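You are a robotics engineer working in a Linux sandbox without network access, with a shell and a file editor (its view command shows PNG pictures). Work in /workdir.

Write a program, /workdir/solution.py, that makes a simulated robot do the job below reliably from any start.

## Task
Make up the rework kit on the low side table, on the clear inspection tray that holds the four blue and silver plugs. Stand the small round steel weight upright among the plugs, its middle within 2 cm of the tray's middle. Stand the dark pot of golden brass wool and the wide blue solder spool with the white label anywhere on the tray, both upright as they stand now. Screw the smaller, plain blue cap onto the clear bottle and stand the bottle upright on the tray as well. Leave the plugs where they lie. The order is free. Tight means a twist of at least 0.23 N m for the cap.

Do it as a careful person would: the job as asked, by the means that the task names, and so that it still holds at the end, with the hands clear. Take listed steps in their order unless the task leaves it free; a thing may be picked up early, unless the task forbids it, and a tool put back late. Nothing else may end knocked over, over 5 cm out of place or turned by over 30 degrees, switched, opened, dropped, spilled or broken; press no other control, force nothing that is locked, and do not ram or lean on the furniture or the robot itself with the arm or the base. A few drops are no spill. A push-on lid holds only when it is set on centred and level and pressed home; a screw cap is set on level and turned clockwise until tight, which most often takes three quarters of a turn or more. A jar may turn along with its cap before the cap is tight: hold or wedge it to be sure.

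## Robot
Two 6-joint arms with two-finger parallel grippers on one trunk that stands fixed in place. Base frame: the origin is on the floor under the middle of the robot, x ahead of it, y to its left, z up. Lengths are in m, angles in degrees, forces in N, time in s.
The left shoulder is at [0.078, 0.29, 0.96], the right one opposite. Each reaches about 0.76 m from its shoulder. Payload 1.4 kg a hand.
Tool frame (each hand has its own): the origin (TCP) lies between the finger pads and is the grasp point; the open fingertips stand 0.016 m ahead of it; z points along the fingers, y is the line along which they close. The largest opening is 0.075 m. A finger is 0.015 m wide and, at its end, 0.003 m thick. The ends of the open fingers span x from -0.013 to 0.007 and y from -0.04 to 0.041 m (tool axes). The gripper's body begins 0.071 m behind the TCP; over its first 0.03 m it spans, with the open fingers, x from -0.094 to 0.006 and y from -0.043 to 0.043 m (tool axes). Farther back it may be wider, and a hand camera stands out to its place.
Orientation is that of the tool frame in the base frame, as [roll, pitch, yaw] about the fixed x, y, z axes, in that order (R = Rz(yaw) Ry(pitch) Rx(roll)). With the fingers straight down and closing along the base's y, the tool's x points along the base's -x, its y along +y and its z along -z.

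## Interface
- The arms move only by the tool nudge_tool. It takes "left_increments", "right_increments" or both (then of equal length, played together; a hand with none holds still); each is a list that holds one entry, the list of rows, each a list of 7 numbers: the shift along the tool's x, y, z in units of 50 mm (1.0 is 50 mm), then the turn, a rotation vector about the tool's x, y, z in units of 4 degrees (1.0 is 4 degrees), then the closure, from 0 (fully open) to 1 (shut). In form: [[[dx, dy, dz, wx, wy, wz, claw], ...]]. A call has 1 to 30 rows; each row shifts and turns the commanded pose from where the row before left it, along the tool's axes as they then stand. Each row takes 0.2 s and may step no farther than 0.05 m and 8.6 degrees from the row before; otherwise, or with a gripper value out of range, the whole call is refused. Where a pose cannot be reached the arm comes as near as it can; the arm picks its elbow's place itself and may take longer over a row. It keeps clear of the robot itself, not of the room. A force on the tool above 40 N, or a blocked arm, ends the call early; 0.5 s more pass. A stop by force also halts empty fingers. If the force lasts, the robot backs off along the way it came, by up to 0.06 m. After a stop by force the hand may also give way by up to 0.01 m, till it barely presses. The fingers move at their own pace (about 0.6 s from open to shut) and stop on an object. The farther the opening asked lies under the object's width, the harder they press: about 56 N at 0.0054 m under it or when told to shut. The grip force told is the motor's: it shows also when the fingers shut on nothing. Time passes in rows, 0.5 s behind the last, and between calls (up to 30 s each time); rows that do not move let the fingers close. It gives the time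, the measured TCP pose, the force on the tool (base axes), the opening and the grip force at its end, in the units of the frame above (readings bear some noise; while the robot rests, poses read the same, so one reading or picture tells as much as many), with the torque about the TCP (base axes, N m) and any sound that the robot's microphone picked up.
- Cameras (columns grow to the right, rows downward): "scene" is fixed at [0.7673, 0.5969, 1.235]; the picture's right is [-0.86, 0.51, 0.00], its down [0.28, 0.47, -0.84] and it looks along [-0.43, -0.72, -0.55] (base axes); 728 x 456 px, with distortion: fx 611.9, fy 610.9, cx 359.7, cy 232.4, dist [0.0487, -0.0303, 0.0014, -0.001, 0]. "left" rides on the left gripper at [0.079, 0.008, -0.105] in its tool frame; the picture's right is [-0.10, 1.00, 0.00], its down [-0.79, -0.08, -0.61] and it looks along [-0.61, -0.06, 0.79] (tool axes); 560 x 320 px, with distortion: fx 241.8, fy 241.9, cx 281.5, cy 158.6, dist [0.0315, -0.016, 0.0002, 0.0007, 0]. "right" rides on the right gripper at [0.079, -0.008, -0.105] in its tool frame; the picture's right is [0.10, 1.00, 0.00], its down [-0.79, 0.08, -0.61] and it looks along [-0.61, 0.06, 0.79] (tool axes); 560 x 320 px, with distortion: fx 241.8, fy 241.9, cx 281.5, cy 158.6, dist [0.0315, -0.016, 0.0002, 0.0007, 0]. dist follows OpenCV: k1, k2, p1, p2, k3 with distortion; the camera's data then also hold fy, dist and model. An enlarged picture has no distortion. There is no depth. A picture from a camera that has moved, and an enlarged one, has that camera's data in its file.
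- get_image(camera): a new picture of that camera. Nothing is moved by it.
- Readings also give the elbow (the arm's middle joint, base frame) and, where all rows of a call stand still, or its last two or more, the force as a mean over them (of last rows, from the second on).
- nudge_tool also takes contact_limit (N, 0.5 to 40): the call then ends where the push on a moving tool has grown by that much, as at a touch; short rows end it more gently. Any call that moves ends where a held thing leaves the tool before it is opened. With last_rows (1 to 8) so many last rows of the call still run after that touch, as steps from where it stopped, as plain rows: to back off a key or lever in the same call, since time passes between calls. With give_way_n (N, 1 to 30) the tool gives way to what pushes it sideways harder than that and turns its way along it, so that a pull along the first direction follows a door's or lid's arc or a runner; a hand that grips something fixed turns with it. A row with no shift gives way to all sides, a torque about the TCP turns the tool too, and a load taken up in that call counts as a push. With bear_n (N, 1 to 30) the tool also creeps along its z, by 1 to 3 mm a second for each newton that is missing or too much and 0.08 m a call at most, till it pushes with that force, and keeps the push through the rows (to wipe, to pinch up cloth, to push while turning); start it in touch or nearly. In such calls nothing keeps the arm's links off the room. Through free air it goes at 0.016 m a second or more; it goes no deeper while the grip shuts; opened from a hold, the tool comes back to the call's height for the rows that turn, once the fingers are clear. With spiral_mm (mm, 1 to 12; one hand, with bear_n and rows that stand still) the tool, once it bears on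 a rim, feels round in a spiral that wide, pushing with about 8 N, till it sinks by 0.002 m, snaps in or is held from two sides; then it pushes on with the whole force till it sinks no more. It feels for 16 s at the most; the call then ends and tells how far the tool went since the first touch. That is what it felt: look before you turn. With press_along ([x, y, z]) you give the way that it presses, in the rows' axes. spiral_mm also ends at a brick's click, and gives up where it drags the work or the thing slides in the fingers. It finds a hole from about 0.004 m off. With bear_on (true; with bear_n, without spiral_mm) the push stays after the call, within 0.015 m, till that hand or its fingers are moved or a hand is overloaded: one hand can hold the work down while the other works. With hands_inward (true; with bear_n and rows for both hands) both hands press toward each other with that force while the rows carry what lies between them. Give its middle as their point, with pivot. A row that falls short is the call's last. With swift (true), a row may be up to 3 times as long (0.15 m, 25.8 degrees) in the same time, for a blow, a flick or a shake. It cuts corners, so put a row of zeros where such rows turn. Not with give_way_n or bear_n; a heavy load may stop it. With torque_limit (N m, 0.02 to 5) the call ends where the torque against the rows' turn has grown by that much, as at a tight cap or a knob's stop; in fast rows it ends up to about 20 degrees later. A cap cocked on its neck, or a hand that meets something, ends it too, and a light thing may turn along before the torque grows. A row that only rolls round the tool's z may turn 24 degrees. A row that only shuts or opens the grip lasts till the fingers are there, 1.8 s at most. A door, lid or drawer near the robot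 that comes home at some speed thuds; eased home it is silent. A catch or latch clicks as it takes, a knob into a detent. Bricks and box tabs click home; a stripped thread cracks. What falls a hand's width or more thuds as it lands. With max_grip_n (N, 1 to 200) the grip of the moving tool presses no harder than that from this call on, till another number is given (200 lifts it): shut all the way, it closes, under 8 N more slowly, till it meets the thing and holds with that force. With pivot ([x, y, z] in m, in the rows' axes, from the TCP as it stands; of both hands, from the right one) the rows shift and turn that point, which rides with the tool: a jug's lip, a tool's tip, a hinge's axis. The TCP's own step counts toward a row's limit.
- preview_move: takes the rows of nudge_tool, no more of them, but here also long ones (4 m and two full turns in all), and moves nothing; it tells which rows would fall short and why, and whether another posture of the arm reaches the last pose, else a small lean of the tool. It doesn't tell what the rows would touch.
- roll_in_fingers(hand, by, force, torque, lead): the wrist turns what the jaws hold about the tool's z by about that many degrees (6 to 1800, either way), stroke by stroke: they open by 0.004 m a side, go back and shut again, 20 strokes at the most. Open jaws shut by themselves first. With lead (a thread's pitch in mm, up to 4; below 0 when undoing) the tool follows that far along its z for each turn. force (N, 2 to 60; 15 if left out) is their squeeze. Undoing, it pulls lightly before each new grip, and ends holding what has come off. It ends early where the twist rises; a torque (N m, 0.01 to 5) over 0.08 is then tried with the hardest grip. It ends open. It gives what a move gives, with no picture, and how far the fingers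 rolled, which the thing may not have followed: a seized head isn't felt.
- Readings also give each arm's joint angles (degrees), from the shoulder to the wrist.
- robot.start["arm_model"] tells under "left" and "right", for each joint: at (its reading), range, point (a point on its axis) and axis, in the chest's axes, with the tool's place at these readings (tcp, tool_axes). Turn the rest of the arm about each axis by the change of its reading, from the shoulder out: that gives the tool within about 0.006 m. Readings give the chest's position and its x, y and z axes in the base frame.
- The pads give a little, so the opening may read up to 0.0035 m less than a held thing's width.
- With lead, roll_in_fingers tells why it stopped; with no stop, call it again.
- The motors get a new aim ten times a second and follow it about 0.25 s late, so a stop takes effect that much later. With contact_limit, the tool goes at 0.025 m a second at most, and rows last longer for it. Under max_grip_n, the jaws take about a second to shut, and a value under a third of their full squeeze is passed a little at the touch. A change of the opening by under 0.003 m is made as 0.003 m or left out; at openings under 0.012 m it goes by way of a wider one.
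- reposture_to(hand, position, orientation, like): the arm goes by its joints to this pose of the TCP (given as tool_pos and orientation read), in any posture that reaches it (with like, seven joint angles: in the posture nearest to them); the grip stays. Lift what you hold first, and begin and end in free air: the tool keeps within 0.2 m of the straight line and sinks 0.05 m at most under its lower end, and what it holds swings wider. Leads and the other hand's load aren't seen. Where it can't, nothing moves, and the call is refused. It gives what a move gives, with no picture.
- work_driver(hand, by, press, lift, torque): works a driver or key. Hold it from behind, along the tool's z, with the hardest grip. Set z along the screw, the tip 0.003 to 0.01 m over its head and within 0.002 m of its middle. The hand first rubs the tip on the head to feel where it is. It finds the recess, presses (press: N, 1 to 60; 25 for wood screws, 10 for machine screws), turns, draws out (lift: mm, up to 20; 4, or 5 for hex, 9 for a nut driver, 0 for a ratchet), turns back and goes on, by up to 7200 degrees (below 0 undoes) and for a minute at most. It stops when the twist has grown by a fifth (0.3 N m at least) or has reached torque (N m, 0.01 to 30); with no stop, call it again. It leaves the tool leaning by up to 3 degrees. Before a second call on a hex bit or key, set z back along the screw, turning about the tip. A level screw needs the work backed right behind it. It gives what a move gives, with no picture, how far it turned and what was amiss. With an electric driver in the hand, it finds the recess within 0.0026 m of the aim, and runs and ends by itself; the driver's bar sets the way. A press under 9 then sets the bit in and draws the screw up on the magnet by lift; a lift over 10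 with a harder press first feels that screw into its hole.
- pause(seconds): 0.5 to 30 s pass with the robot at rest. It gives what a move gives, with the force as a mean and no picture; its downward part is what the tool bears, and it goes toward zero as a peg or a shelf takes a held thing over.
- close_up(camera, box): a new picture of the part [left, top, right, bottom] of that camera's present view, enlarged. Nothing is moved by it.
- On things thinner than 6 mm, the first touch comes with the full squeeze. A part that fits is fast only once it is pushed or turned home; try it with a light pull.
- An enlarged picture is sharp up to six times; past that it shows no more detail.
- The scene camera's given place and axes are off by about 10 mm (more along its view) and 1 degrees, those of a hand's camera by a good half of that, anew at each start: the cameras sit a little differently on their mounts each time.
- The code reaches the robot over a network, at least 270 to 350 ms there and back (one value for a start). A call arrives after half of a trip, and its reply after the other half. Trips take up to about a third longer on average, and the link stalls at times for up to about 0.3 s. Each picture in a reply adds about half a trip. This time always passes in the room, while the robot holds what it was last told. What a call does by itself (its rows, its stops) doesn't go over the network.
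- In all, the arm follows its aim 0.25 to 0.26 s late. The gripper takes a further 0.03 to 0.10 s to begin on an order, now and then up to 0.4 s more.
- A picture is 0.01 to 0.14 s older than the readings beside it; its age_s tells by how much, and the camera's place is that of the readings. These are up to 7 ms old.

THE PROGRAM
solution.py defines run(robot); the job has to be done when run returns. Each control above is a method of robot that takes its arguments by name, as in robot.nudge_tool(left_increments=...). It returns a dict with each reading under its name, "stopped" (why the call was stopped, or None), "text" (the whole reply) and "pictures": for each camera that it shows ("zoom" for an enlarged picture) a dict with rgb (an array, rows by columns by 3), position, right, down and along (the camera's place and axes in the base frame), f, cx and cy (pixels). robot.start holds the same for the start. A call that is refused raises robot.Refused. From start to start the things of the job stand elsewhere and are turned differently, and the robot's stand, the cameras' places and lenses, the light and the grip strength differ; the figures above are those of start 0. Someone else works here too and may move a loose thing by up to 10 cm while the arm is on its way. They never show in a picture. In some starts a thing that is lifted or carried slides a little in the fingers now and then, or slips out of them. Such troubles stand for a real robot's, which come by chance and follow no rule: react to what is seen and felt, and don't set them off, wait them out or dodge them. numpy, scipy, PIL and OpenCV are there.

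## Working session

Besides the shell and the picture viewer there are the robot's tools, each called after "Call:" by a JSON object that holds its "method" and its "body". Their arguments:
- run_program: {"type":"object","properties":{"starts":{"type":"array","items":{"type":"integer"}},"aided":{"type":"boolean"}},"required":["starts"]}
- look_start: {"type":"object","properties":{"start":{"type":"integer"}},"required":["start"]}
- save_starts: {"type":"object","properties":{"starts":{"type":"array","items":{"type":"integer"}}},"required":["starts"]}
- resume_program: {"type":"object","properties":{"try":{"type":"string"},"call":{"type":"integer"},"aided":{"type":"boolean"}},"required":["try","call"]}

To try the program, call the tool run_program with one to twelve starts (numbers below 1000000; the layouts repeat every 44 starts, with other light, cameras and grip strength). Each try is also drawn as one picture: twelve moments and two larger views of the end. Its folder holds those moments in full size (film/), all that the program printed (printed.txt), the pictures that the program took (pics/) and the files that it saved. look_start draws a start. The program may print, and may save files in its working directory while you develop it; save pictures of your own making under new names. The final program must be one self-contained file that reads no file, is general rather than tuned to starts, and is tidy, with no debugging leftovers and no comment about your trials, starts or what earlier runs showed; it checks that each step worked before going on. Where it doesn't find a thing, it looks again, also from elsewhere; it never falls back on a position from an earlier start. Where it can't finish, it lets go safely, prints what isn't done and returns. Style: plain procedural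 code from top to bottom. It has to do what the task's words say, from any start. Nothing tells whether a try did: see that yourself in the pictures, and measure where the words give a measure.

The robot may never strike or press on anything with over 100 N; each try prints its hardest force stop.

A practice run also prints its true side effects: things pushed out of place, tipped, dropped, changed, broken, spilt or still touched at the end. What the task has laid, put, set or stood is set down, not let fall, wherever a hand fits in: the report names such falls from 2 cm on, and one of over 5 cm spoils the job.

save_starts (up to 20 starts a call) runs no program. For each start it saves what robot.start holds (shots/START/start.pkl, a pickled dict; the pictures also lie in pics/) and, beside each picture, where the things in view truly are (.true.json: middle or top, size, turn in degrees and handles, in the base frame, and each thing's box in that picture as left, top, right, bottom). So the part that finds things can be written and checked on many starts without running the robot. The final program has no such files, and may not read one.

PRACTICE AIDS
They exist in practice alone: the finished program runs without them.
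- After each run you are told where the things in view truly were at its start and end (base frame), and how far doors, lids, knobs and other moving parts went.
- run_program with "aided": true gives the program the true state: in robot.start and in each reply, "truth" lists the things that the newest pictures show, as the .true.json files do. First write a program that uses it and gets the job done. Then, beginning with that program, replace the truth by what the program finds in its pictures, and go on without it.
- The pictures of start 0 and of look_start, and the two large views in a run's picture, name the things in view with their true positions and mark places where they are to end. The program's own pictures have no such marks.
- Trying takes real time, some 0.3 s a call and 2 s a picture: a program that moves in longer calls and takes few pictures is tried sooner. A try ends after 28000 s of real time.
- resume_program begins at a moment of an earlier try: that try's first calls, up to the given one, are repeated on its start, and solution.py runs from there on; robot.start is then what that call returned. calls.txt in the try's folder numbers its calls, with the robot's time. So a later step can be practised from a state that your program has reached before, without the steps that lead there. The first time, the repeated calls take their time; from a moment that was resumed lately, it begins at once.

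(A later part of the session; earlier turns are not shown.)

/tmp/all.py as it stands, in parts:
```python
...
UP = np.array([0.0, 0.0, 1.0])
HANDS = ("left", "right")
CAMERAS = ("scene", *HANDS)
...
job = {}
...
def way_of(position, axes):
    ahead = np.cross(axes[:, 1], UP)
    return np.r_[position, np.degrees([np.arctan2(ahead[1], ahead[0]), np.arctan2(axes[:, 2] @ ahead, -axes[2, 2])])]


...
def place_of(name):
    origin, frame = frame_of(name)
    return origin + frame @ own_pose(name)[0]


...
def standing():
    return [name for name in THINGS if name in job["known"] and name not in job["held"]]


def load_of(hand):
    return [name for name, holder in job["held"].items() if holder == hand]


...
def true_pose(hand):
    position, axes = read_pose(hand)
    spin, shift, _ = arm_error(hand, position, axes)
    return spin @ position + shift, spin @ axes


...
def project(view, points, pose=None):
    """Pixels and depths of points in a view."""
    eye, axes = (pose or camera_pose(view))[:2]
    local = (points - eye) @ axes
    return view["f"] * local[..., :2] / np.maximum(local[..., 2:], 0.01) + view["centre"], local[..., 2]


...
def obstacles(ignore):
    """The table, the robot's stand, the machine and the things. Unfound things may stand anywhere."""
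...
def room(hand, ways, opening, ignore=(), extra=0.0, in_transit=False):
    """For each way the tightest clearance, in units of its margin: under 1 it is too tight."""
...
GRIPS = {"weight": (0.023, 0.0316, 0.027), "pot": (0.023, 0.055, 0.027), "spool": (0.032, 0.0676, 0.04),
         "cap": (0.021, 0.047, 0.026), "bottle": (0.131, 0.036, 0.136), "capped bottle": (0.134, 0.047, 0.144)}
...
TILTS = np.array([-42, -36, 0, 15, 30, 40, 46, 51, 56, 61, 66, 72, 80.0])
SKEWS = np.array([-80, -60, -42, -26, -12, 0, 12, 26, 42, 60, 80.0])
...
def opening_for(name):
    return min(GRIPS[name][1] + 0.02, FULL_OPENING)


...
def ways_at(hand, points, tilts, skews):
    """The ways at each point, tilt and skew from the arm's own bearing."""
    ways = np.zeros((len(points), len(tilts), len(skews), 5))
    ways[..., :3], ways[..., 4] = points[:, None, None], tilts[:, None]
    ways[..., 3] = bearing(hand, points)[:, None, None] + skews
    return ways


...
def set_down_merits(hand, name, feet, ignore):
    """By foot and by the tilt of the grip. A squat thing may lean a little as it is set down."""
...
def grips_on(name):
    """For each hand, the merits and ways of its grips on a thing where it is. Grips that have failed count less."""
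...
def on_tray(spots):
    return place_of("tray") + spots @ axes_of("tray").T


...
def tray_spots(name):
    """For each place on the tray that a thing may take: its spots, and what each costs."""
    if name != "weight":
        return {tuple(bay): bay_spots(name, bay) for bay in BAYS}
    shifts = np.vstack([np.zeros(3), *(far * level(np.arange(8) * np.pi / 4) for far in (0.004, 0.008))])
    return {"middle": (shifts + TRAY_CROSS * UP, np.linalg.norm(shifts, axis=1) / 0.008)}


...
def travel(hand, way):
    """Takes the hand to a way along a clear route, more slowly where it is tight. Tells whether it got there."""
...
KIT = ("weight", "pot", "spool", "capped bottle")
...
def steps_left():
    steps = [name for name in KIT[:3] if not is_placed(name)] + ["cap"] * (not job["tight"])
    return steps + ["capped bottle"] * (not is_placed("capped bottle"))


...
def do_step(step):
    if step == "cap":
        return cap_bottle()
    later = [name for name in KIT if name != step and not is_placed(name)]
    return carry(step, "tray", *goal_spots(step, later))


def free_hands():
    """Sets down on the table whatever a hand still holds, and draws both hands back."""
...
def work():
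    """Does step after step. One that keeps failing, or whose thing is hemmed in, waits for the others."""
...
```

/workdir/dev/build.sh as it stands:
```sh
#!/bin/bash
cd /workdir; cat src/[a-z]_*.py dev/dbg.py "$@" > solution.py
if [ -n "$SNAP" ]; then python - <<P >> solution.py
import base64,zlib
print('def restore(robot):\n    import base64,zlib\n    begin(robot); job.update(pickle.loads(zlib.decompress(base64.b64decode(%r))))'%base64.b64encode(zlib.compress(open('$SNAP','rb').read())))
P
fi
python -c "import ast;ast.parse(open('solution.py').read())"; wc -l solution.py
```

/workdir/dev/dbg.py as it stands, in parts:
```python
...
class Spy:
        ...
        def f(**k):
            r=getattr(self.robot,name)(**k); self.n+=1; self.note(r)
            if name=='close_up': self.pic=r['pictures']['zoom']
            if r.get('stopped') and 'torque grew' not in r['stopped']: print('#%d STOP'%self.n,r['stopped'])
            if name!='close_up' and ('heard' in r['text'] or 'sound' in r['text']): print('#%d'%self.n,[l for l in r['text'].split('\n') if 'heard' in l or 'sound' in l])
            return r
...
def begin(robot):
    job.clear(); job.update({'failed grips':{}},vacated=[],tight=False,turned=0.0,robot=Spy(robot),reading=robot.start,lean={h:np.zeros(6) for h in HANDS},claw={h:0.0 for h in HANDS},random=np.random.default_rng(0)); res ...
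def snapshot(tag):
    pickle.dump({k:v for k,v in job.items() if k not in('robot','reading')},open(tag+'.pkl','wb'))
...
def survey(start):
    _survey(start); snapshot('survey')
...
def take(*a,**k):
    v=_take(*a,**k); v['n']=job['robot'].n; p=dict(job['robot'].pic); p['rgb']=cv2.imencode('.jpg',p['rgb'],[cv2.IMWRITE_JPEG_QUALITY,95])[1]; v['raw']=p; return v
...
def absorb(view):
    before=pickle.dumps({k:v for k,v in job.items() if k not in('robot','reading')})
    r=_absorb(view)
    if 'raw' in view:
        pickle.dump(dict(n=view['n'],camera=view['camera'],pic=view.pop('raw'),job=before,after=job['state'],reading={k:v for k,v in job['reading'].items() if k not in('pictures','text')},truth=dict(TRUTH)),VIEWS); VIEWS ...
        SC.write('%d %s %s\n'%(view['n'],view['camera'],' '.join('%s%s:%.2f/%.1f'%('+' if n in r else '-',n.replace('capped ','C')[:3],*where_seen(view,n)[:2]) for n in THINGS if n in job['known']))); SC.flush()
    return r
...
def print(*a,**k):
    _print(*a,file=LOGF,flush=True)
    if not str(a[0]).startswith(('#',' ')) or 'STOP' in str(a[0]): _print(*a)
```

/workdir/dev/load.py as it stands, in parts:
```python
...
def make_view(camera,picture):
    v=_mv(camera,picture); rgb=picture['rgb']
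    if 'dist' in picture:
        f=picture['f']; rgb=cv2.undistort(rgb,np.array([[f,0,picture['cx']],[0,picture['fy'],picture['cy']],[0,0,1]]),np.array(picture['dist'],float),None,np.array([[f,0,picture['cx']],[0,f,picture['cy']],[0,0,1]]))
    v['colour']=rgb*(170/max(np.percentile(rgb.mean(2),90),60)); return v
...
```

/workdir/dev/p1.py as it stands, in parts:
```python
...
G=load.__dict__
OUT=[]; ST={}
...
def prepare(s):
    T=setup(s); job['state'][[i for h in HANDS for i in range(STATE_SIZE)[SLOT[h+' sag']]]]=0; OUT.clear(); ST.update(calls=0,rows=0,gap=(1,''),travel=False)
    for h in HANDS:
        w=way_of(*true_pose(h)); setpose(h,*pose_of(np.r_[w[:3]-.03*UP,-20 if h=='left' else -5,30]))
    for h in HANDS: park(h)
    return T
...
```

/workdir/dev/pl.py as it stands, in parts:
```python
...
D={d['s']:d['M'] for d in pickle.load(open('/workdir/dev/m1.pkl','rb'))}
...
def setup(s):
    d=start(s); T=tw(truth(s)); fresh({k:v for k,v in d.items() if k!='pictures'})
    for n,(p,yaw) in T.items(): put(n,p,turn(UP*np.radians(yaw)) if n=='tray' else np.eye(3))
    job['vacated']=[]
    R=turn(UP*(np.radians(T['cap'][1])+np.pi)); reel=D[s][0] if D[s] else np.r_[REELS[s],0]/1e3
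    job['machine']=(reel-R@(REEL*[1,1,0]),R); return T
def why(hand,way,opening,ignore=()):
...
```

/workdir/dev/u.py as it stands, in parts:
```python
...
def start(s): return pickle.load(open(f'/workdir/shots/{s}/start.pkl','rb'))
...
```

```bash
cd /workdir/dev && export OMP_NUM_THREADS=1 OPENBLAS_NUM_THREADS=1; (timeout 570 python p1.py 0 > /tmp/p0.txt 2>&1 &  timeout 570 python p1.py 1 > /tmp/p1.txt 2>&1; wait); cat /tmp/p0.txt /tmp/p1.txt | sort -n | cut -c1-330
```

```text
0 we:r40 | po:l15 | sp:l40 | ca:r0 | Hr h72/67 -80..-110 t0 | CB:l61 |  111/753 26s
1 we:r46 | po:l30 | sp:l56 | ca:r0 | Hr h76/75 -60..-100 t0 | CB:l56 |  114/738 24s
2 we:r46 | po:l40 | sp:l56 | ca:r0 | Hr h76/76 -50..-90 t0 | CB:l56 |  115/777 22s
3 we:l46 | po:l30 | sp:l40 | [-inf:53] bo:r40 | ca:r15 | Hr h72/67 -60..-90 t0 | CB:r61 |  134/936 47s
4 we:r56 lean6 (-1.9 m2/s-17)| po:r51 | sp:l51 | ca:r0 | Hr h80/85 10..-30 t0 | CB:l80 |  124/1030 27s
5 we:l30 | po:r40 | sp:r40 | [-inf:22] bo:r51 | cap:NONE FAIL| cap:NONE FAIL| cap:NONE FAIL| cap:NONE FAIL| cap:NONE FAIL| cap:NONE FAIL| cap:NONE FAIL| ['cap', 'capped bottle'] 73/468 45s
6 we:l46 | po:l40 | sp:l46 | ca:r51 | Hr h80/85 -50..-110 t0 | CB:l80 |  115/845 23s
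7 we:l40 | po:l30 | sp:l51 | [-inf:47] bo:r61 | ca:r51 | Hr h72/67 -70..-100 t0 | CB:l72 lean2 |  131/890 39s
8 we:l51 | po:l15 | sp:l56 | ca:r0 | Hr h72/67 -80..-110 t0 | CB:l66 |  110/729 21s
9 we:r51 lean-3 (0.9 m18/s-1)| po:l51 | sp:r56 | ca:r0 | Hr h76/75 -70..-110 t0 | CB:l72 |  115/790 20s
10 we:l56 | po:l40 | sp:l56 | ca:l51 | Hr h72/67 -80..-110 t0 | CB:l72 |  112/781 18s
11 we:r40 | po:r30 | sp:r46 | [0.1:39] bo:r30 | ca:r0 | Hr h76/75 -20..-60 t0 | CB:r15 |  131/892 42s
12 we:l51 | po:l40 | sp:r46 | [-0.9:38] bo:r40 | ca:r15 | Hr h75/75 -30..-70 t0 | CB:l30 |  134/956 40s
13 we:l51 | po:l30 | sp:r56 lean3 | ca:r51 | Hr h80/85 20..-20 t15 | CB:l72 |  113/775 21s
14 we:r40 | po:r15 | sp:r40 | ca:r0 | Hr h76/76 -70..-110 t0 | CB:l46 |  113/737 22s
15 we:r56 (0.3 m18/s-65)| po:l51 | spool:NONE FAIL| spool:NONE FAIL| ca:r0 | Hr h76/75 -40..-100 t0 | spool:NONE FAIL| spool:NONE FAIL| spool:NONE FAIL| spool:NONE FAIL| CB:l80 | spool:NONE FAIL| ['spool'] 98/664 37s
16 we:r56 (0.7 m3/s-14)| po:l40 | sp:r56 | [-inf:20] bo:l72 | ca:r51 | Hr h68/56 -50..-110 t0 | CB:l72 |  131/892 26s
17 we:l51 (-1.9 m18/s-65)| po:l56 | sp:l56 (-0.1 m3/s-14)| [-inf:22] bo:l30 | ca:l0 | Hl h76/76 90..50 t0 (-2.0 m18/s-65)| CB:l51 (-1.4 m18/s-65)|  137/1016 32s
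18 we:l15 | po:l30 | sp:l30 | [-inf:21] bo:r40 | ca:r0 | Hr h76/75 -40..-80 t0 | CB:l30 |  135/956 37s
19 we:r56 (0.9 m6/s-17)| po:l51 | sp:r56 | ca:r0 | Hr h76/76 -40..-100 t0 | CB:l80 |  116/759 17s
20 we:l56 | po:r56 lean3 | sp:l56 | [-inf:55] bo:r0 | ca:r51 | Hr h76/76 -50..-90 t0 | CB:l80 |  132/887 36s
21 we:r56 | po:r56 | sp:r56 | ca:l51 | Hr h72/67 70..29 t30 | CB:l80 |  116/827 18s
22 we:r40 | po:l15 | sp:l46 | ca:r0 | Hr h76/75 -40..-100 t0 | CB:l46 |  114/766 22s
23 we:l40 | po:l30 | sp:l40 | ca:r51 | Hr h76/76 -80..-110 t0 | CB:l72 |  116/798 23s
24 we:l56 lean-3 | po:l51 | sp:r56 lean6 (0.5 m2/s-17)| ca:r51 | Hr h80/85 40..0 t15 | CB:r61 |  114/805 24s
25 we:r46 | po:r30 | sp:l30 | ca:r0 | Hr h76/76 -50..-90 t0 | CB:l51 |  120/880 22s
26 we:l40 | po:l15 | sp:l40 | ca:r0 | Hr h72/67 -80..-110 t0 | CB:l61 |  111/718 22s
27 we:l51 | po:r30 | sp:l40 | ca:r0 | Hr h76/76 -50..-90 t0 | CB:l61 |  120/877 22s
28 we:l40 | po:l15 | sp:l40 | [0.4:29] bo:r30 | ca:r51 | Hr h76/76 -70..-110 t0 | CB:l72 |  131/866 36s
29 we:l46 | po:r15 | sp:l46 | ca:r0 | Hr h76/75 -50..-90 t0 | CB:l30 |  114/730 23s
30 we:r51 (0.7 m18/s-65)| po:l46 | sp:r56 (-0.9 m3/s-16)| ca:r0 | Hr h79/85 20..-40 t0 | CB:l80 (0.2 m9/s-89)|  116/815 22s
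31 we:r51 | po:l46 | sp:l51 | ca:r0 | Hr h76/76 -50..-90 t0 | CB:l72 |  115/788 20s
32 we:r56 | po:r51 | sp:r46 | ca:r0 | Hr h76/76 -40..-80 t0 | CB:l80 |  113/772 21s
33 we:l51 lean3 | po:l40 | sp:l56 | ca:r0 | Hr h76/76 -70..-100 t0 | CB:l80 |  115/746 19s
34 we:r51 | po:l40 | sp:l56 | ca:r0 | Hr h71/67 -70..-100 t0 | CB:l56 |  115/777 20s
35 we:r40 | po:r15 | sp:r46 | [-inf:30] bo:r40 | ca:r0 lean2 | Hr h79/85 -10..-70 t0 | CB:r40 |  134/929 38s
36 we:l40 | po:l40 | sp:l40 | ca:l51 | Hr h80/85 70..30 t30 | CB:l46 |  108/731 20s
37 we:r51 | po:r51 | sp:l51 | ca:r0 | Hr h76/76 -80..-110 t0 | CB:l61 |  117/854 20s
38 we:r56 | po:l40 | sp:r56 (-0.5 m3/s-14)| ca:l51 | Hr h75/76 -70..-110 t0 | CB:l80 |  118/854 23s
39 we:r56 | po:l46 | sp:r56 | [-1.2:33] bo:l46 | ca:r51 | Hl h76/76 110..80 t0 | CB:l72 |  132/887 31s
40 we:l46 | po:l15 | sp:l51 | ca:r0 | Hr h72/67 -40..-70 t0 | CB:l66 |  112/729 22s
42 we:l51 | po:l30 | sp:l56 | ca:r0 | Hr h72/67 -80..-110 t0 | CB:l80 |  114/771 21s
```

```bash
cd /workdir/dev && export OMP_NUM_THREADS=1 OPENBLAS_NUM_THREADS=1; cat > p2.py <<'P'
from p1 import *
import p1
_o=G['order']
def o(c,**a):
    g0=ST['gap']; ST['gap']=(1,''); r=_o(c,**a)
    if ST['gap'][0]<.7:
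        h=[h for h in HANDS if h+'_increments' in a][0]
        import traceback; print(h,ST['gap'],way_of(*true_pose(h))*[1e3,1e3,1e3,1,1],[f.name for f in traceback.extract_stack()][3:-2])
    ST['gap']=min(g0,ST['gap']); return r
G['order']=o
for s in map(int,sys.argv[1:]):
    prepare(s); print(s,{n:place_of(n)*1e3 for n in standing()},job['machine'][0]); work(); print(' '.join(OUT))
P
(python p2.py 17 30 > /tmp/p0.txt & python p2.py 41 43 38 4 > /tmp/p1.txt; wait); cat /tmp/p0.txt /tmp/p1.txt | cut -c1-300
```

```text
right (np.float64(0.2844978683152838), 'm18/s-66') [ 186.83 -207.54  952.26   47.51   28.2 ] ['<genexpr>', 'g', 'travel', 'move']
right (np.float64(-1.049913293266563), 'm18/s-65') [ 187.27 -326.39  916.52   57.6    22.56] ['<genexpr>', 'g', 'travel', 'move']
right (np.float64(-1.9415124658837386), 'm18/s-65') [ 207.22 -385.    910.     50.81   28.  ] ['<genexpr>', 'g', 'travel', 'move']
17 {'cap': array([400.,  22., 660.]), 'spool': array([494., -43., 660.]), 'pot': array([490.,  72., 660.]), 'weight': array([434., 141., 660.]), 'bottle': array([ 397., -123.,  660.]), 'tray': array([660.,  22., 660.])} [ 0.57 -0.2   0.  ]
left (np.float64(0.691993407850759), 'm3/s-14') [608.5  -68.8  695.   -57.92  56.  ] ['do_step', 'carry', 'set_down', 'feel_down', 'move']
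left (np.float64(-0.1458755416142993), 'm3/s-14') [608.5  -68.8  692.   -57.92  56.  ] ['do_step', 'carry', 'set_down', 'feel_down', 'move']
left (np.float64(-0.1458755416142993), 'm3/s-14') [608.5  -68.8  692.   -57.92  56.  ] ['do_step', 'carry', 'set_down', 'let_go', 'back_out']
right (np.float64(-1.9415124658837386), 'm18/s-65') [ 207.22 -385.    910.     50.81   28.  ] ['do_step', 'cap_bottle', 'tighten', 'g', 'come_over']
right (np.float64(-1.9556669339441044), 'm18/s-65') [ 159.16 -218.69  895.73   56.52   40.51] ['do_step', 'cap_bottle', 'tighten', 'g', 'come_over', 'g', 'travel', 'move']
right (np.float64(0.37975761067453145), 'm18/s-68') [343.29 -48.14 825.28  47.32  18.88] ['do_step', 'cap_bottle', 'tighten', 'g', 'come_over', 'g', 'travel', 'move']
right (np.float64(0.5189094233352712), 'm18/s-65') [ 200.   -279.22  971.2    36.27   53.34] ['park', '<genexpr>', 'g', 'travel', 'move']
right (np.float64(-1.414682393998004), 'm18/s-65') [ 207.22 -385.    950.     17.61   28.  ] ['park', '<genexpr>', 'g', 'travel', 'move']
we:l51 (-1.9 m18/s-65)| po:l56 | sp:l56 (-0.1 m3/s-14)| [-inf:22] bo:l30 | ca:l0 | Hl h76/76 90..50 t0 (-2.0 m18/s-65)| CB:l51 (-1.4 m18/s-65)|
30 {'cap': array([ 400., -122.,  660.]), 'spool': array([ 500., -147.,  660.]), 'pot': array([499.,  18., 660.]), 'weight': array([398., -15., 660.]), 'bottle': array([ 455., -259.,  660.]), 'tray': array([ 660., -122.,  660.])} [ 0.56 -0.34  0.  ]
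right (np.float64(0.05665556420131566), 'm3/s-16') [ 608.5 -220.   695.   -63.7   56. ] ['do_step', 'carry', 'set_down', 'feel_down', 'move']
right (np.float64(-0.9402806672068699), 'm3/s-16') [ 608.5 -220.   692.   -63.7   56. ] ['do_step', 'carry', 'set_down', 'feel_down', 'move']
right (np.float64(-0.9402806672068733), 'm3/s-16') [ 608.5 -220.   692.   -63.7   56. ] ['do_step', 'carry', 'set_down', 'let_go', 'back_out']
left (np.float64(0.15241957006269305), 'm9/s-89') [422.85 220.25 871.62 -38.43  48.37] ['park', '<genexpr>', 'g', 'travel', 'move']
we:r51 (0.7 m18/s-65)| po:l46 | sp:r56 (-0.9 m3/s-16)| ca:r0 | Hr h79/85 20..-40 t0 | CB:l80 (0.2 m9/s-89)|
41 {'cap': array([398., -80., 660.]), 'spool': array([500., -52., 660.]), 'pot': array([395.,  15., 660.]), 'weight': array([510.,  56., 660.]), 'bottle': array([ 433., -222.,  660.]), 'tray': array([658., -80., 660.])} [ 0.47 -0.4   0.  ]
right (np.float64(-0.39420429661812456), 'm2/s-17') [655.55 -80.9  693.51  20.2   62.  ] ['do_step', 'carry', 'set_down', 'feel_down', 'move']
right (np.float64(-1.8942042966181258), 'm2/s-17') [655.55 -80.9  690.51  20.2   62.  ] ['do_step', 'carry', 'set_down', 'feel_down', 'move']
right (np.float64(-1.8942042966181258), 'm2/s-17') [655.55 -80.9  690.51  20.2   62.  ] ['do_step', 'carry', 'set_down', 'let_go', 'back_out']
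we:r56 lean6 (-1.9 m2/s-17)| po:r56 | sp:l40 | ca:l51 | Hr h80/85 80..40 t15 | CB:l80 |
43 {'cap': array([364.,  20., 660.]), 'spool': array([452.,  -7., 660.]), 'pot': array([391., 177., 660.]), 'weight': array([371., 106., 660.]), 'bottle': array([ 389., -105.,  660.]), 'tray': array([624.,  20., 660.])} [ 0.67 -0.29  0.  ]
we:r46 | po:l30 | sp:l40 | ca:r0 | Hr h72/67 -80..-110 t0 | CB:l46 |
38 {'cap': array([400., -75., 660.]), 'spool': array([481., -83., 660.]), 'pot': array([499.,  30., 660.]), 'weight': array([426.,  88., 660.]), 'bottle': array([ 484., -207.,  660.]), 'tray': array([660., -75., 660.])} [ 0.57 -0.3   0.  ]
right (np.float64(0.3748475651878548), 'm3/s-14') [ 608.5  -173.    695.    -58.96   56.  ] ['do_step', 'carry', 'set_down', 'feel_down', 'move']
right (np.float64(-0.5389648340356333), 'm3/s-14') [ 608.5  -173.    692.    -58.96   56.  ] ['do_step', 'carry', 'set_down', 'feel_down', 'move']
right (np.float64(-0.5389648340356333), 'm3/s-14') [ 608.5  -173.    692.    -58.96   56.  ] ['do_step', 'carry', 'set_down', 'let_go', 'back_out']
we:r56 | po:l40 | sp:r56 (-0.5 m3/s-14)| ca:l51 | Hr h75/76 -70..-110 t0 | CB:l80 |
4 {'cap': array([450.,  -2., 660.]), 'spool': array([544.,  54., 660.]), 'pot': array([519., 144., 660.]), 'weight': array([440., 131., 660.]), 'bottle': array([ 428., -142.,  660.]), 'tray': array([710.,  -2., 660.])} [ 0.62 -0.25  0.  ]
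right (np.float64(-0.3942042966182356), 'm2/s-17') [707.5   -2.75 693.51  16.63  62.  ] ['do_step', 'carry', 'set_down', 'feel_down', 'move']
right (np.float64(-1.8942042966182369), 'm2/s-17') [707.5   -2.75 690.51  16.63  62.  ] ['do_step', 'carry', 'set_down', 'feel_down', 'move']
right (np.float64(-1.8942042966182369), 'm2/s-17') [707.5   -2.75 690.51  16.63  62.  ] ['do_step', 'carry', 'set_down', 'let_go', 'back_out']
we:r56 lean6 (-1.9 m2/s-17)| po:r51 | sp:l51 | ca:r0 | Hr h80/85 10..-30 t0 | CB:l80 |
```

```bash
cd /workdir/dev && export OMP_NUM_THREADS=1 OPENBLAS_NUM_THREADS=1; cat > p3.py <<'P'
from p1 import *
_p=G['plan_route']
def pr(h,goal):
    r=_p(h,goal)
    if r is not None:
        op=job['reading'][h+'_grip_width']
        d=np.linspace(r[:-1],r[1:],5,axis=1).reshape(-1,5); rm=room(h,d,op,in_transit=True); r0=room(h,r,op,in_transit=True)
        if rm.min()<.8: print(h,load_of(h),'dense %.1f at %d coarse %.1f ends %.1f %.1f'%(rm.min(),rm.argmin()//5,r0.min(),r0[0],r0[-1]),why(h,d[rm.argmin()],op),r[[0,12,24,35]]*[1e3,1e3,1e3,1,1]//1)
    return r
G['plan_route']=pr
for s in map(int,sys.argv[1:]):
    prepare(s); print(s,{n:place_of(n)*1e3 for n in standing()},job['machine'][0]); work(); print(' '.join(OUT))
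    for n in steps_left():
        n={'cap':'cap'}.get(n,n)
        if n in standing():
            print(n,place_of(n))
            for h in HANDS:
                print(h,grips_on(n)[h][0])
                w=ways_at(h,place_of(n)[None]+GRIPS[n][0]*UP,TILTS[2:9],SKEWS[1:-1])[0]
                for row in w: print('  ',row[0,4],' '.join('%-14s'%why(h,x,opening_for(n),(n,)) for x in row))
P
(python p3.py 30 15 > /tmp/p0.txt & python p3.py 5 > /tmp/p1.txt; wait); cat /tmp/p0.txt /tmp/p1.txt | cut -c1-300
```

```text
right [] dense 0.5 at 0 coarse 0.5 ends 0.5 2.5 0.5:o28/s-65 [[ 414. -310.  878.   -5.   29.]
 [ 339. -275.  888.    6.   31.]
 [ 295. -260.  895.   15.   29.]
 [ 224. -257.  910.   23.   28.]]
30 {'cap': array([ 400., -122.,  660.]), 'spool': array([ 500., -147.,  660.]), 'pot': array([499.,  18., 660.]), 'weight': array([398., -15., 660.]), 'bottle': array([ 455., -259.,  660.]), 'tray': array([ 660., -122.,  660.])} [ 0.56 -0.34  0.  ]
left [] dense 0.2 at 12 coarse 1.6 ends 1.6 2.5 0.2:o13/s-89 [[ 458. -259.  812.  -13.   79.]
 [ 458. -259.  812.  -13.   79.]
 [ 224.  343.  910.  -56.   28.]
 [ 224.  343.  910.  -56.   28.]]
we:r51 (0.7 m18/s-65)| po:l46 | sp:r56 (-0.9 m3/s-16)| ca:r0 | Hr h79/85 20..-40 t0 | CB:l80 (0.2 m9/s-89)|
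right [] dense -0.1 at 0 coarse -0.1 ends -0.1 1.7 -0.1:o28/s-65 [[ 376. -281.  900.   -6.   29.]
 [ 357. -223.  900.    4.   25.]
 [ 282. -229.  918.   18.   34.]
 [ 262. -246.  910.   31.   28.]]
15 {'cap': array([ 400., -116.,  660.]), 'spool': array([ 500., -141.,  660.]), 'pot': array([407., -41., 660.]), 'weight': array([440.,  31., 660.]), 'bottle': array([ 393., -200.,  660.]), 'tray': array([ 660., -116.,  660.])} [ 0.55 -0.3   0.  ]
we:r56 (0.3 m18/s-65)| po:l51 | spool:NONE FAIL| spool:NONE FAIL| ca:r0 | Hr h76/75 -40..-100 t0 | spool:NONE FAIL| spool:NONE FAIL| spool:NONE FAIL| spool:NONE FAIL| CB:l80 | spool:NONE FAIL|
spool [ 0.5  -0.14  0.66]
left [-inf -inf -inf -inf -inf 2.3  2.27 2.25 2.22 -inf -inf -inf -inf]
   0.0 0.0:J3         0.0:J3         -0.2:o25/s-2   -0.7:o25/s-2   -1.1:o25/s-2   -1.5:o25/s-2   -1.8:o25/s-2   -1.2:o25/s-2   -0.5:o25/s-2  
   15.0 0.0:J3         0.0:J3         0.0:J3         0.0:J3         0.0:J3         0.0:J3         0.0:J3         0.0:J3         0.0:J3        
   30.0 0.0:J3         0.0:J3         0.0:J3         0.0:J3         0.0:J3         0.0:J3         0.0:J3         0.0:J3         0.0:J3        
   40.0 0.0:J3         0.5:J3         3.1:o25/s-37   3.7:o25/s-37   4.0:J3         3.8:J3         3.2:J3         0.5:J3         0.0:J3        
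   46.0 0.0:J3         2.8:J3         3.5:o25/s-37   4.1:o25/s-37   4.7:o25/s-37   5.0:J3         4.4:J3         2.8:J3         0.0:J3        
   51.0 0.0:J3         3.3:o25/s-37   4.0:o25/s-37   4.6:o25/s-37   5.1:o25/s-37   5.6:o25/s-35   5.1:J3         3.7:J3         0.0:J3        
   56.0 -0.5:o16/s-16  3.7:o25/s-37   4.4:o25/s-37   5.0:o25/s-37   5.6:o25/s-37   6.1:o25/s-37   5.6:o25/s-65   4.3:J3         0.0:J3        
right [-inf -inf 2.1  1.93 2.07 2.16 2.27 2.25 2.22 -inf -inf -inf -inf]
   0.0 0.2:o25/s-1    0.6:o33/s-2    0.7:o33/s-1    0.8:o33/s-1    1.1:o33/s-1    1.4:o33/s-1    1.9:o33/s-1    2.5:o33/s-1    3.3:o33/s-1   
   15.0 2.5:o25/s-2    2.4:o25/s-2    2.2:o25/s-36   2.3:o25/s-36   2.4:o25/s-2    2.4:o25/s-2    2.4:o25/s-2    2.4:o25/s-2    2.3:o25/s-2   
   30.0 3.5:o25/s-35   3.5:o25/s-36   3.0:o25/s-36   2.6:o25/s-65   2.5:o25/s-65   2.6:o25/s-65   2.3:o25/s-2    1.5:o25/s-2    0.6:o25/s-2   
   40.0 4.4:o25/s-37   4.4:o24/s-12   3.6:o25/s-65   3.1:o25/s-65   2.8:o25/s-65   2.6:o25/s-65   2.3:o23/s-17   1.2:o23/s-17   0.5:o23/s-17  
   46.0 4.8:o24/s-12   4.6:o24/s-12   4.1:o25/s-65   3.5:o25/s-65   3.1:o25/s-65   2.8:o25/s-65   2.2:o23/s-17   1.0:o23/s-17   0.4:o23/s-17  
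   51.0 5.0:o24/s-12   4.7:o24/s-12   4.3:o24/s-12   3.9:o24/s-12   3.5:o25/s-65   3.1:o24/s-11   2.2:o23/s-17   1.0:o23/s-17   0.4:o23/s-17  
   56.0 5.2:o24/s-12   4.9:o24/s-12   4.5:o24/s-12   4.0:o24/s-12   3.5:o24/s-12   3.0:o24/s-12   2.2:o23/s-17   1.0:o23/s-17   0.4:o23/s-17  
5 {'cap': array([ 580., -208.,  660.]), 'spool': array([ 601., -116.,  660.]), 'pot': array([ 477., -211.,  660.]), 'weight': array([413., -89., 660.]), 'bottle': array([ 721., -205.,  660.]), 'tray': array([590.,  87., 660.])} [ 0.9  -0.13  0.  ]
we:l30 | po:r40 | sp:r40 | [-inf:22] bo:r51 | cap:NONE FAIL| cap:NONE FAIL| cap:NONE FAIL| cap:NONE FAIL| cap:NONE FAIL| cap:NONE FAIL| cap:NONE FAIL|
cap [ 0.58 -0.21  0.66]
left [-inf -inf -inf -inf -inf -inf -inf -inf -inf -inf -inf -inf -inf]
   0.0 -1.3:o12/s-68  -0.9:o12/s-68  0.0:J3         0.0:J3         0.0:J3         -0.5:o13/s-15  -2.1:o13/s-15  -2.1:o13/s-14  -1.3:o13/s-14 
   15.0 -1.4:o12/s-67  -1.4:o12/s-68  -1.2:o12/s-68  -0.4:o12/s-68  0.0:J3         0.0:J3         -1.4:o14/s-15  -1.6:o14/s-14  -0.6:o14/s-14 
   30.0 -1.1:o12/s-72  -1.3:o12/s-67  -2.0:o12/s-68  -1.9:o12/s-68  -1.1:o12/s-68  -0.9:o12/s-27  -1.7:o14/s-19  -2.0:o14/s-19  -0.9:o14/s-20 
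   40.0 -0.9:o12/s-72  -1.4:o12/s-67  -2.1:o12/s-68  -2.7:o12/s-68  -2.1:o12/s-68  -1.8:o12/s-27  -1.5:o14/s-20  -1.7:o12/s-19  -1.8:o12/s-25 
   46.0 -0.6:o12/s-72  -1.2:o12/s-67  -2.0:o12/s-68  -3.0:o12/s-68  -2.7:o12/s-68  -2.4:o12/s-27  -2.2:o13/s-23  -2.2:o12/s-26  -2.4:o12/s-25 
   51.0 -0.3:o12/s-72  -1.2:o12/s-72  -2.1:o12/s-67  -3.2:o12/s-68  -3.1:o12/s-68  -3.0:o12/s-27  -2.9:o13/s-23  -3.2:o13/s-24  -3.0:o12/s-25 
   56.0 0.0:J3         -1.1:o12/s-72  -2.1:o12/s-67  -3.3:o12/s-68  -3.5:o12/s-68  -3.6:o12/s-27  -3.3:o13/s-24  -4.1:o13/s-24  -3.6:o12/s-25 
right [-inf -inf -inf -inf -inf -inf -inf -inf -inf -inf -inf -inf -inf]
   0.0 0.0:J3         -0.5:o13/s-15  -2.1:o13/s-15  -2.1:o13/s-14  -2.1:o13/s-14  -0.3:o13/s-14  0.0:J3         0.0:J3         -0.6:o12/s-40 
   15.0 0.1:o12/s-68   0.0:o14/s-15   -1.5:o14/s-15  -1.6:o14/s-14  -1.2:o14/s-14  0.3:o14/s-14   0.3:o12/s-40   -0.8:o12/s-40  -1.4:o12/s-40 
   30.0 -1.5:o12/s-68  -0.9:o12/s-27  -2.0:o14/s-19  -2.0:o14/s-19  -1.3:o14/s-20  -1.0:o12/s-25  -1.3:o12/s-40  -2.1:o12/s-40  -1.5:o12/s-40 
   40.0 -2.5:o12/s-68  -1.8:o12/s-27  -1.5:o12/s-19  -1.7:o12/s-19  -1.6:o12/s-25  -1.8:o12/s-25  -2.3:o12/s-40  -2.5:o12/s-40  -1.5:o12/s-39 
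   46.0 -3.0:o12/s-68  -2.4:o12/s-27  -2.2:o13/s-23  -2.2:o12/s-26  -2.3:o12/s-25  -2.4:o12/s-25  -2.9:o12/s-40  -2.6:o12/s-40  -1.5:o12/s-39 
   51.0 -3.3:o12/s-68  -3.0:o12/s-27  -2.9:o13/s-23  -3.1:o13/s-24  -2.8:o12/s-25  -3.0:o12/s-25  -3.3:o12/s-40  -2.6:o12/s-40  -1.4:o12/s-39 
   56.0 -3.6:o12/s-68  -3.6:o12/s-27  -3.6:o13/s-24  -4.1:o13/s-24  -3.2:o12/s-25  -3.6:o12/s-25  -3.6:o12/s-40  -2.6:o12/s-40  -1.3:o12/s-44 
```

```bash
cd /workdir/dev && export OMP_NUM_THREADS=1 OPENBLAS_NUM_THREADS=1; cat > p4.py <<'P'
from p1 import *
s=int(sys.argv[1]); prepare(s); do_step('weight'); free_hands()
for n in ('pot','spool','capped bottle'):
    for place,(spots,costs) in tray_spots(n).items():
        print(n,(on_tray(np.r_[place,0])*1e3).round(),[ (h[0],round(set_down_merits(h,n,on_tray(spots),KIT[1:]).max(),1),round(set_down_merits(h,n,on_tray(spots[::2]),KIT[1:])[:,TILTS<=56].max(),1)) for h in HANDS])
n='spool'
for place,(spots,costs) in tray_spots(n).items():
    g=on_tray(spots)
    if g[4,0]>.66: continue
    for h in HANDS:
        print(h,g[4])
        w=ways_at(h,g[4:5]+GRIPS[n][0]*UP,TILTS[5:11],SKEWS[1:-1])[0]
        for row in w: print('  ',row[0,4],' '.join('%-14s'%why(h,x,opening_for(n),KIT[1:]) for x in row))
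for i,o in enumerate(obstacles(KIT[1:])): print(i,o[0],o[2],o[3])
P
python p4.py 15
```

```text
pot [ 712. -214.  660.] [('l', np.float64(-inf), np.float64(-inf)), ('r', np.float64(-inf), np.float64(-inf))]
pot [ 608. -214.  660.] [('l', np.float64(-inf), np.float64(-inf)), ('r', np.float64(-inf), np.float64(-inf))]
pot [712. -18. 660.] [('l', np.float64(-inf), np.float64(-inf)), ('r', np.float64(-inf), np.float64(-inf))]
pot [608. -18. 660.] [('l', np.float64(2.1), np.float64(2.1)), ('r', np.float64(1.9), np.float64(1.6))]
spool [ 712. -214.  660.] [('l', np.float64(-inf), np.float64(-inf)), ('r', np.float64(-inf), np.float64(-inf))]
spool [ 608. -214.  660.] [('l', np.float64(-inf), np.float64(-inf)), ('r', np.float64(-inf), np.float64(-inf))]
spool [712. -18. 660.] [('l', np.float64(-inf), np.float64(-inf)), ('r', np.float64(-inf), np.float64(-inf))]
spool [608. -18. 660.] [('l', np.float64(2.3), np.float64(2.3)), ('r', np.float64(2.3), np.float64(2.2))]
capped bottle [ 712. -214.  660.] [('l', np.float64(-inf), np.float64(-inf)), ('r', np.float64(-inf), np.float64(-inf))]
capped bottle [ 608. -214.  660.] [('l', np.float64(-inf), np.float64(-inf)), ('r', np.float64(-inf), np.float64(-inf))]
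capped bottle [712. -18. 660.] [('l', np.float64(0.5), np.float64(-inf)), ('r', np.float64(-1.2), np.float64(-inf))]
capped bottle [608. -18. 660.] [('l', np.float64(2.2), np.float64(1.9)), ('r', np.float64(2.1), np.float64(1.9))]
left [ 0.61 -0.21  0.66]
   40.0 -1.6:o32/s-1   -1.8:o32/s-2   -1.6:o33/s-2   -1.3:o24/s-2   -1.9:o24/s-2   -1.5:o24/s-2   -1.1:o24/s-2   -1.0:o24/s-2   -1.3:o24/s-2  
   46.0 -2.0:o32/s-1   -1.3:o32/s-2   -0.9:o32/s-2   -0.5:o24/s-2   -0.9:o24/s-2   -0.6:o24/s-2   -0.1:o24/s-2   0.0:J3         -0.4:o24/s-2  
   51.0 -1.3:o32/s-1   -0.8:o32/s-2   -0.3:o32/s-2   0.0:J3         0.0:J3         0.0:J3         0.0:J3         0.0:J3         0.0:J3        
   56.0 -1.4:o21/s-15  -1.4:o21/s-17  -0.4:o21/s-14  0.0:J3         0.0:J3         0.0:J3         0.0:J3         0.0:J3         0.0:J3        
   61.0 -3.0:o21/s-15  -3.6:o21/s-14  -2.5:o15/s-15  0.0:J3         0.0:J3         0.0:J3         0.0:J3         0.0:J3         0.0:J3        
   66.0 -5.0:o11/s-15  -5.0:o11/s-15  -5.0:o11/s-14  -4.2:o0/s-17   -4.2:o0/s-17   -4.2:o0/s-17   -4.2:o0/s-17   -4.2:o0/s-17   -4.2:o0/s-17  
right [ 0.61 -0.21  0.66]
   40.0 -0.5:o32/s-2   -0.5:o24/s-24  -1.3:o24/s-2   -1.5:o24/s-2   -1.6:o24/s-2   -1.8:o24/s-2   -2.1:o24/s-2   -2.4:o24/s-2   -2.9:o24/s-2  
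   46.0 -0.0:o24/s-24  -0.0:o24/s-24  -0.5:o24/s-2   -0.4:o24/s-2   -0.5:o24/s-2   -0.8:o24/s-2   -1.5:o24/s-2   -2.6:o24/s-2   -3.3:o24/s-2  
   51.0 0.4:o24/s-35   0.4:o24/s-35   0.3:o24/s-2    0.4:o24/s-2    0.4:o24/s-2    0.0:o24/s-2    -0.8:o24/s-2   -2.3:o22/s-17  -3.4:o24/s-2  
   56.0 0.5:o24/s-35   0.5:o24/s-35   0.5:o24/s-35   0.5:o24/s-36   0.5:o24/s-36   0.5:o24/s-36   -0.7:o22/s-17  -2.3:o22/s-17  -3.4:o22/s-17 
   61.0 0.7:o24/s-35   0.6:o24/s-35   0.7:o24/s-35   0.7:o24/s-35   0.6:o24/s-36   0.6:o24/s-36   -0.7:o22/s-17  -2.2:o22/s-17  -3.3:o22/s-17 
   66.0 -4.2:o0/s-17   -4.2:o0/s-17   -4.2:o0/s-17   -4.2:o0/s-17   -4.2:o0/s-17   -4.2:o0/s-17   -4.2:o0/s-17   -4.2:o0/s-17   -4.2:o0/s-17  
left [ 0.61 -0.02  0.66]
   40.0 0.0:J3         0.0:J3         2.1:J3         2.0:o21/s-92   1.6:o21/s-92   1.4:o21/s-91   1.5:o21/s-90   0.0:J3         0.0:J3        
   46.0 0.0:J3         1.5:J3         2.9:o21/s-92   2.1:o21/s-92   1.6:o21/s-91   1.4:o21/s-90   1.5:o21/s-90   1.5:J3         0.0:J3        
   51.0 0.0:J3         2.8:J3         3.0:o21/s-92   2.2:o21/s-91   1.7:o21/s-90   1.4:o21/s-90   1.5:o21/s-89   1.9:o21/s-85   0.0:J3        
   56.0 0.0:J3         3.6:J3         3.1:o21/s-92   2.2:o21/s-91   1.7:o21/s-90   1.4:o21/s-89   1.5:o21/s-89   2.0:o21/s-85   0.0:J3        
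   61.0 0.0:J3         2.1:o0/s-17    2.1:o0/s-17    2.1:o0/s-17    1.7:o21/s-89   1.4:o21/s-89   1.5:o21/s-89   2.0:o21/s-85   0.0:J3        
   66.0 -4.2:o0/s-17   -4.2:o0/s-17   -4.2:o0/s-17   -4.2:o0/s-17   -4.2:o0/s-17   -4.2:o0/s-17   -4.2:o0/s-17   -4.2:o0/s-17   -4.2:o0/s-17  
right [ 0.61 -0.02  0.66]
   40.0 0.0:J3         1.4:o21/s-91   1.6:o21/s-89   2.0:o21/s-85   2.3:o31/s-2    1.6:o31/s-2    0.8:o32/s-2    0.2:o32/s-2    -1.1:o32/s-1  
   46.0 0.0:J3         1.4:o21/s-90   1.6:o21/s-89   2.0:o21/s-85   2.6:o21/s-85   2.3:o32/s-2    1.2:o32/s-2    0.2:o32/s-2    -1.1:o32/s-1  
   51.0 0.0:J3         1.4:o21/s-90   1.6:o21/s-89   2.0:o21/s-85   2.6:o21/s-85   2.8:o32/s-2    1.6:o32/s-2    0.3:o32/s-2    -1.0:o32/s-1  
   56.0 0.0:J3         1.4:o21/s-89   1.6:o21/s-89   2.1:o21/s-85   2.5:o21/s-81   3.0:o21/s-81   2.0:o32/s-2    -0.5:o19/s-15  -1.4:o19/s-16 
   61.0 1.1:J3         1.4:o21/s-89   1.7:o21/s-89   2.1:o21/s-85   2.1:o0/s-17    2.1:o0/s-17    1.4:o15/s-15   -2.5:o15/s-14  -3.5:o19/s-15 
   66.0 -4.2:o0/s-17   -4.2:o0/s-17   -4.2:o0/s-17   -4.2:o0/s-17   -4.2:o0/s-17   -4.2:o0/s-17   -4.2:o0/s-17   -5.0:o11/s-15  -5.0:o11/s-15 
0 [0.85 0.   0.33] [0.65 1.   0.33] 0.002
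1 [0.01 0.   0.82] [0.15 0.43 0.03] 0.012
2 [0.  0.  0.4] [0.11 0.1  0.4 ] 0.012
3 [-0.03  0.    1.2 ] [0.05 0.04 0.4 ] 0.012
4 [ 0.4  -0.12  0.67] [0.02 0.02 0.01] 0.006
5 [ 0.66 -0.12  0.68] [0.02 0.02 0.01] 0.006
6 [ 0.66 -0.12  0.71] [0.01 0.01 0.  ] 0.006
7 [ 0.66 -0.12  0.7 ] [0.01 0.01 0.  ] 0.006
8 [ 0.39 -0.2   0.71] [0.03 0.03 0.04] 0.009
9 [ 0.39 -0.2   0.78] [0.02 0.02 0.01] 0.009
10 [ 0.39 -0.2   0.76] [0.03 0.03 0.01] 0.009
11 [ 0.66 -0.12  0.66] [0.15 0.11 0.  ] 0.002
12 [ 0.66 -0.12  0.67] [0.15 0.   0.01] 0.002
13 [ 0.66 -0.12  0.67] [0.   0.11 0.01] 0.002
14 [ 0.76 -0.12  0.67] [0.15 0.   0.01] 0.003
15 [ 0.56 -0.12  0.67] [0.15 0.   0.01] 0.003
16 [ 0.66 -0.26  0.67] [0.   0.11 0.01] 0.003
17 [0.66 0.03 0.67] [0.   0.11 0.01] 0.003
18 [ 0.72 -0.16  0.67] [0.01 0.03 0.01] 0.005
19 [ 0.6  -0.16  0.67] [0.01 0.03 0.01] 0.005
20 [ 0.72 -0.08  0.67] [0.01 0.03 0.01] 0.005
21 [ 0.6  -0.08  0.67] [0.01 0.03 0.01] 0.005
22 [ 0.55 -0.8   0.37] [0.5  0.32 0.37] 0.018
23 [ 0.55 -0.82  0.75] [0.48 0.32 0.75] 0.018
24 [ 0.62 -0.3   0.86] [0.11 0.04 0.03] 0.018
25 [ 0.77 -0.12  1.29] [0.28 0.05 0.16] 0.018
26 [ 0.77 -0.28  1.2 ] [0.12 0.05 0.25] 0.018
27 [0.69 0.12 1.18] [0.1  0.1  0.03] 0.018
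28 [0.65 0.12 1.18] [0.01 0.01 0.07] 0.018
29 [0.68 0.1  1.04] [0.04 0.01 0.  ] 0.018
30 [0.68 0.04 0.98] [0.04 0.01 0.  ] 0.018
31 [ 0.66 -0.03  0.94] [0.04 0.01 0.  ] 0.018
32 [ 0.64 -0.12  0.9 ] [0.06 0.01 0.  ] 0.018
33 [ 0.63 -0.22  0.88] [0.04 0.01 0.  ] 0.018
34 [ 0.61 -0.33  0.88] [0.07 0.01 0.  ] 0.018
```

```bash
cd /workdir && ls runs/023_start15 | head -30; grep -v "travel\|review" runs/023_start15/log.txt | head -40; ls shots/15/pics; python - <<'P'
import cv2
a=cv2.imread('/workdir/shots/15/pics/000_scene.png'); b=cv2.imread('/workdir/shots/30/pics/000_scene.png')
cv2.imwrite('/tmp/a.png',cv2.vconcat([a,b]))
P
```

```text
calls.txt
film
film.png
log.txt
pics
printed.txt
scores.txt
solution.py
views.pkl
#4-4 search_machine() -> 0.68 [ 673.3  123.8 1175. ] -90.6 40s 
000_left.json
000_left.png
000_left.true.json
000_right.json
000_right.png
000_right.true.json
000_scene.json
000_scene.png
000_scene.true.json
```

View /tmp/a.png

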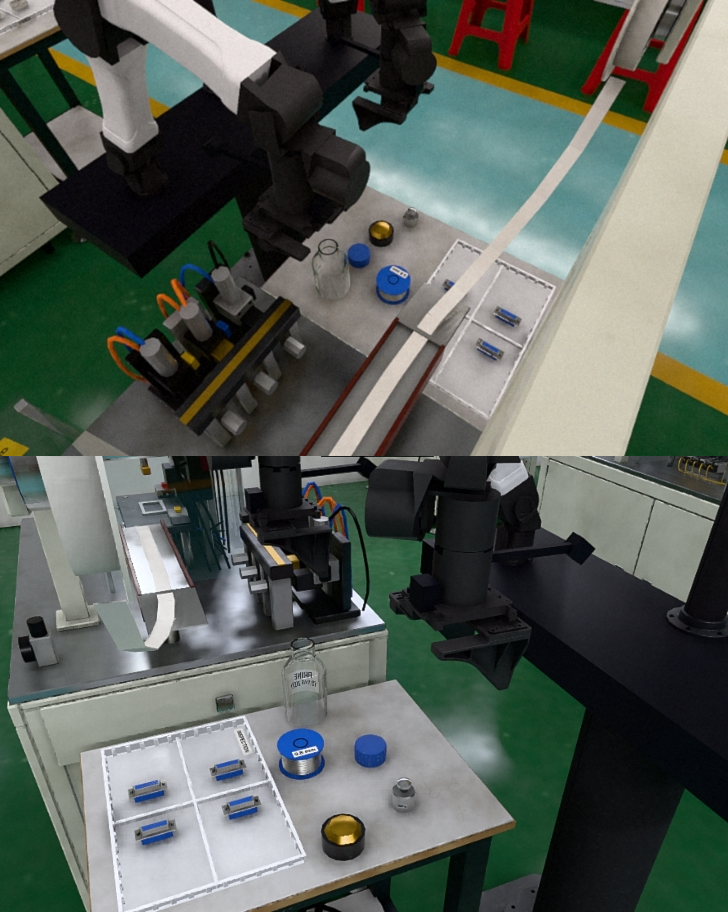

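```bash
cd /workdir/dev && export OMP_NUM_THREADS=1 OPENBLAS_NUM_THREADS=1; cat > g1.py <<'P'
from pl import *
import itertools
ims=[]
for s in range(44):
    T=setup(s); d=start(s); job['reading']=d; o,R=job['machine']
    for c in CAMERAS:
        v=make_view(c,d['pictures'][c]); p=o+R@[-.06,.07,.86]; q,dp=project(v,p[None]); h,w=v['planes'].shape[:2]
        if dp[0]>.05 and 30<q[0,0]<w-30 and 30<q[0,1]<h-30:
            e=(v['place']-p)@R
            print(s,c,'eye in machine frame',e,'known' if D[s] else '')
P
python g1.py
```

```text
0 scene eye in machine frame [-0.93  0.18  0.38] known
0 right eye in machine frame [-0.25 -0.41  0.24] known
1 scene eye in machine frame [-1.07 -0.07  0.79] 
1 left eye in machine frame [-0.42 -0.45  0.23] 
2 scene eye in machine frame [-0.84 -0.17  0.54] 
2 left eye in machine frame [-0.39 -0.45  0.22] 
2 right eye in machine frame [-0.06 -0.41  0.19] 
3 scene eye in machine frame [ 0.17 -0.44  0.58] known
4 scene eye in machine frame [ 0.41 -0.4   0.51] 
4 left eye in machine frame [-0.33 -0.46  0.24] 
4 right eye in machine frame [-0.1  -0.51  0.25] 
5 scene eye in machine frame [ 0.03 -0.47  0.52] known
6 scene eye in machine frame [0.19 0.47 0.43] known
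7 scene eye in machine frame [-0.69  0.5   0.56] known
7 right eye in machine frame [-0.43 -0.33  0.25] known
8 scene eye in machine frame [-0.86  0.2   0.51] known
8 left eye in machine frame [-0.43 -0.36  0.23] known
8 right eye in machine frame [-0.17 -0.35  0.2 ] known
9 scene eye in machine frame [ 0.34 -0.4   0.43] 
9 right eye in machine frame [-0.14 -0.27  0.2 ] 
10 scene eye in machine frame [-0.84  0.37  0.7 ] known
10 right eye in machine frame [-0.16 -0.31  0.2 ] known
11 left eye in machine frame [-0.56 -0.14  0.24] known
11 right eye in machine frame [-0.53 -0.41  0.26] known
12 scene eye in machine frame [0.14 0.01 0.65] known
13 scene eye in machine frame [0.08 0.49 0.45] known
14 scene eye in machine frame [-0.71  0.23  0.45] 
14 right eye in machine frame [-0.12 -0.41  0.2 ] 
15 scene eye in machine frame [0.31 0.11 0.61] 
15 right eye in machine frame [ 0.05 -0.33  0.17] 
16 scene eye in machine frame [-0.36  0.6   0.44] known
16 right eye in machine frame [-0.17 -0.32  0.23] known
17 scene eye in machine frame [-0.88  0.24  0.46] 
17 right eye in machine frame [-0.02 -0.41  0.18] 
18 scene eye in machine frame [ 0.22 -0.4   0.54] known
19 scene eye in machine frame [-1.13 -0.06  0.45] 
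19 right eye in machine frame [-0.02 -0.27  0.15] 
20 scene eye in machine frame [ 0.2  -0.43  0.67] 
20 right eye in machine frame [-0.3  -0.39  0.22] 
21 scene eye in machine frame [-0.78  0.59  0.44] 
21 right eye in machine frame [-0.03 -0.31  0.19] 
22 scene eye in machine frame [-0.86  0.33  0.96] known
22 right eye in machine frame [-0.22 -0.37  0.23] known
23 right eye in machine frame [-0.43 -0.32  0.24] 
24 scene eye in machine frame [0.66 0.12 0.75] known
25 scene eye in machine frame [0.31 0.09 0.46] 
25 right eye in machine frame [-0.13 -0.56  0.26] 
26 scene eye in machine frame [-0.82  0.21  0.55] known
26 right eye in machine frame [-0.18 -0.37  0.23] known
27 scene eye in machine frame [-0.9   0.09  0.38] 
28 right eye in machine frame [-0.42 -0.34  0.25] 
29 scene eye in machine frame [-0.9   0.25  0.55] 
29 right eye in machine frame [-0.11 -0.41  0.2 ] 
30 scene eye in machine frame [-0.81  0.05  0.41] 
30 right eye in machine frame [ 0.04 -0.3   0.15] 
31 scene eye in machine frame [-0.81  0.06  0.54] 
31 right eye in machine frame [-0.14 -0.4   0.19] 
32 scene eye in machine frame [ 0.28 -0.25  0.62] 
32 right eye in machine frame [-0.06 -0.43  0.21] 
33 scene eye in machine frame [-0.78  0.5   0.48] 
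33 right eye in machine frame [-0.07 -0.34  0.2 ] 
34 scene eye in machine frame [-1.01  0.22  0.68] known
34 right eye in machine frame [-0.27 -0.35  0.19] known
35 left eye in machine frame [-0.51 -0.09  0.24] known
35 right eye in machine frame [-0.51 -0.37  0.25] known
36 scene eye in machine frame [-0.86  0.35  0.36] known
37 scene eye in machine frame [0.32 0.05 0.52] 
38 scene eye in machine frame [-0.09  0.43  0.53] known
38 right eye in machine frame [-0.02 -0.38  0.24] known
39 scene eye in machine frame [-0.8   0.16  0.51] known
39 left eye in machine frame [-0.38 -0.34  0.2 ] known
39 right eye in machine frame [-0.12 -0.37  0.26] known
40 scene eye in machine frame [-0.85  0.14  0.51] known
40 left eye in machine frame [-0.47 -0.38  0.26] known
40 right eye in machine frame [-0.18 -0.35  0.2 ] known
41 scene eye in machine frame [ 0.37 -0.01  0.48] known
41 right eye in machine frame [-0.1 -0.3  0.2] known
42 scene eye in machine frame [-1.04  0.05  0.5 ] known
42 right eye in machine frame [-0.21 -0.31  0.18] known
43 scene eye in machine frame [-0.63  0.17  0.52] 
```

```bash
cd /workdir && cat > dev/x10.py <<'P'
def run(robot):
    begin(robot); survey(robot.start); o,R=job['machine']; p=o+R@[-.03,.07,.85]
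    for w in ([.40,-.22,.88,0,45],[.42,-.12,.84,-25,50]):
        travel('right',np.array(w)); absorb(take('right')); absorb(take('right',[p],.13)); print('#',job['robot'].n)
    absorb(take('scene',[p],.13)); print('#',job['robot'].n); snapshot('end')
P
dev/build.sh dev/x10.py
```

```text
2015 solution.py
```

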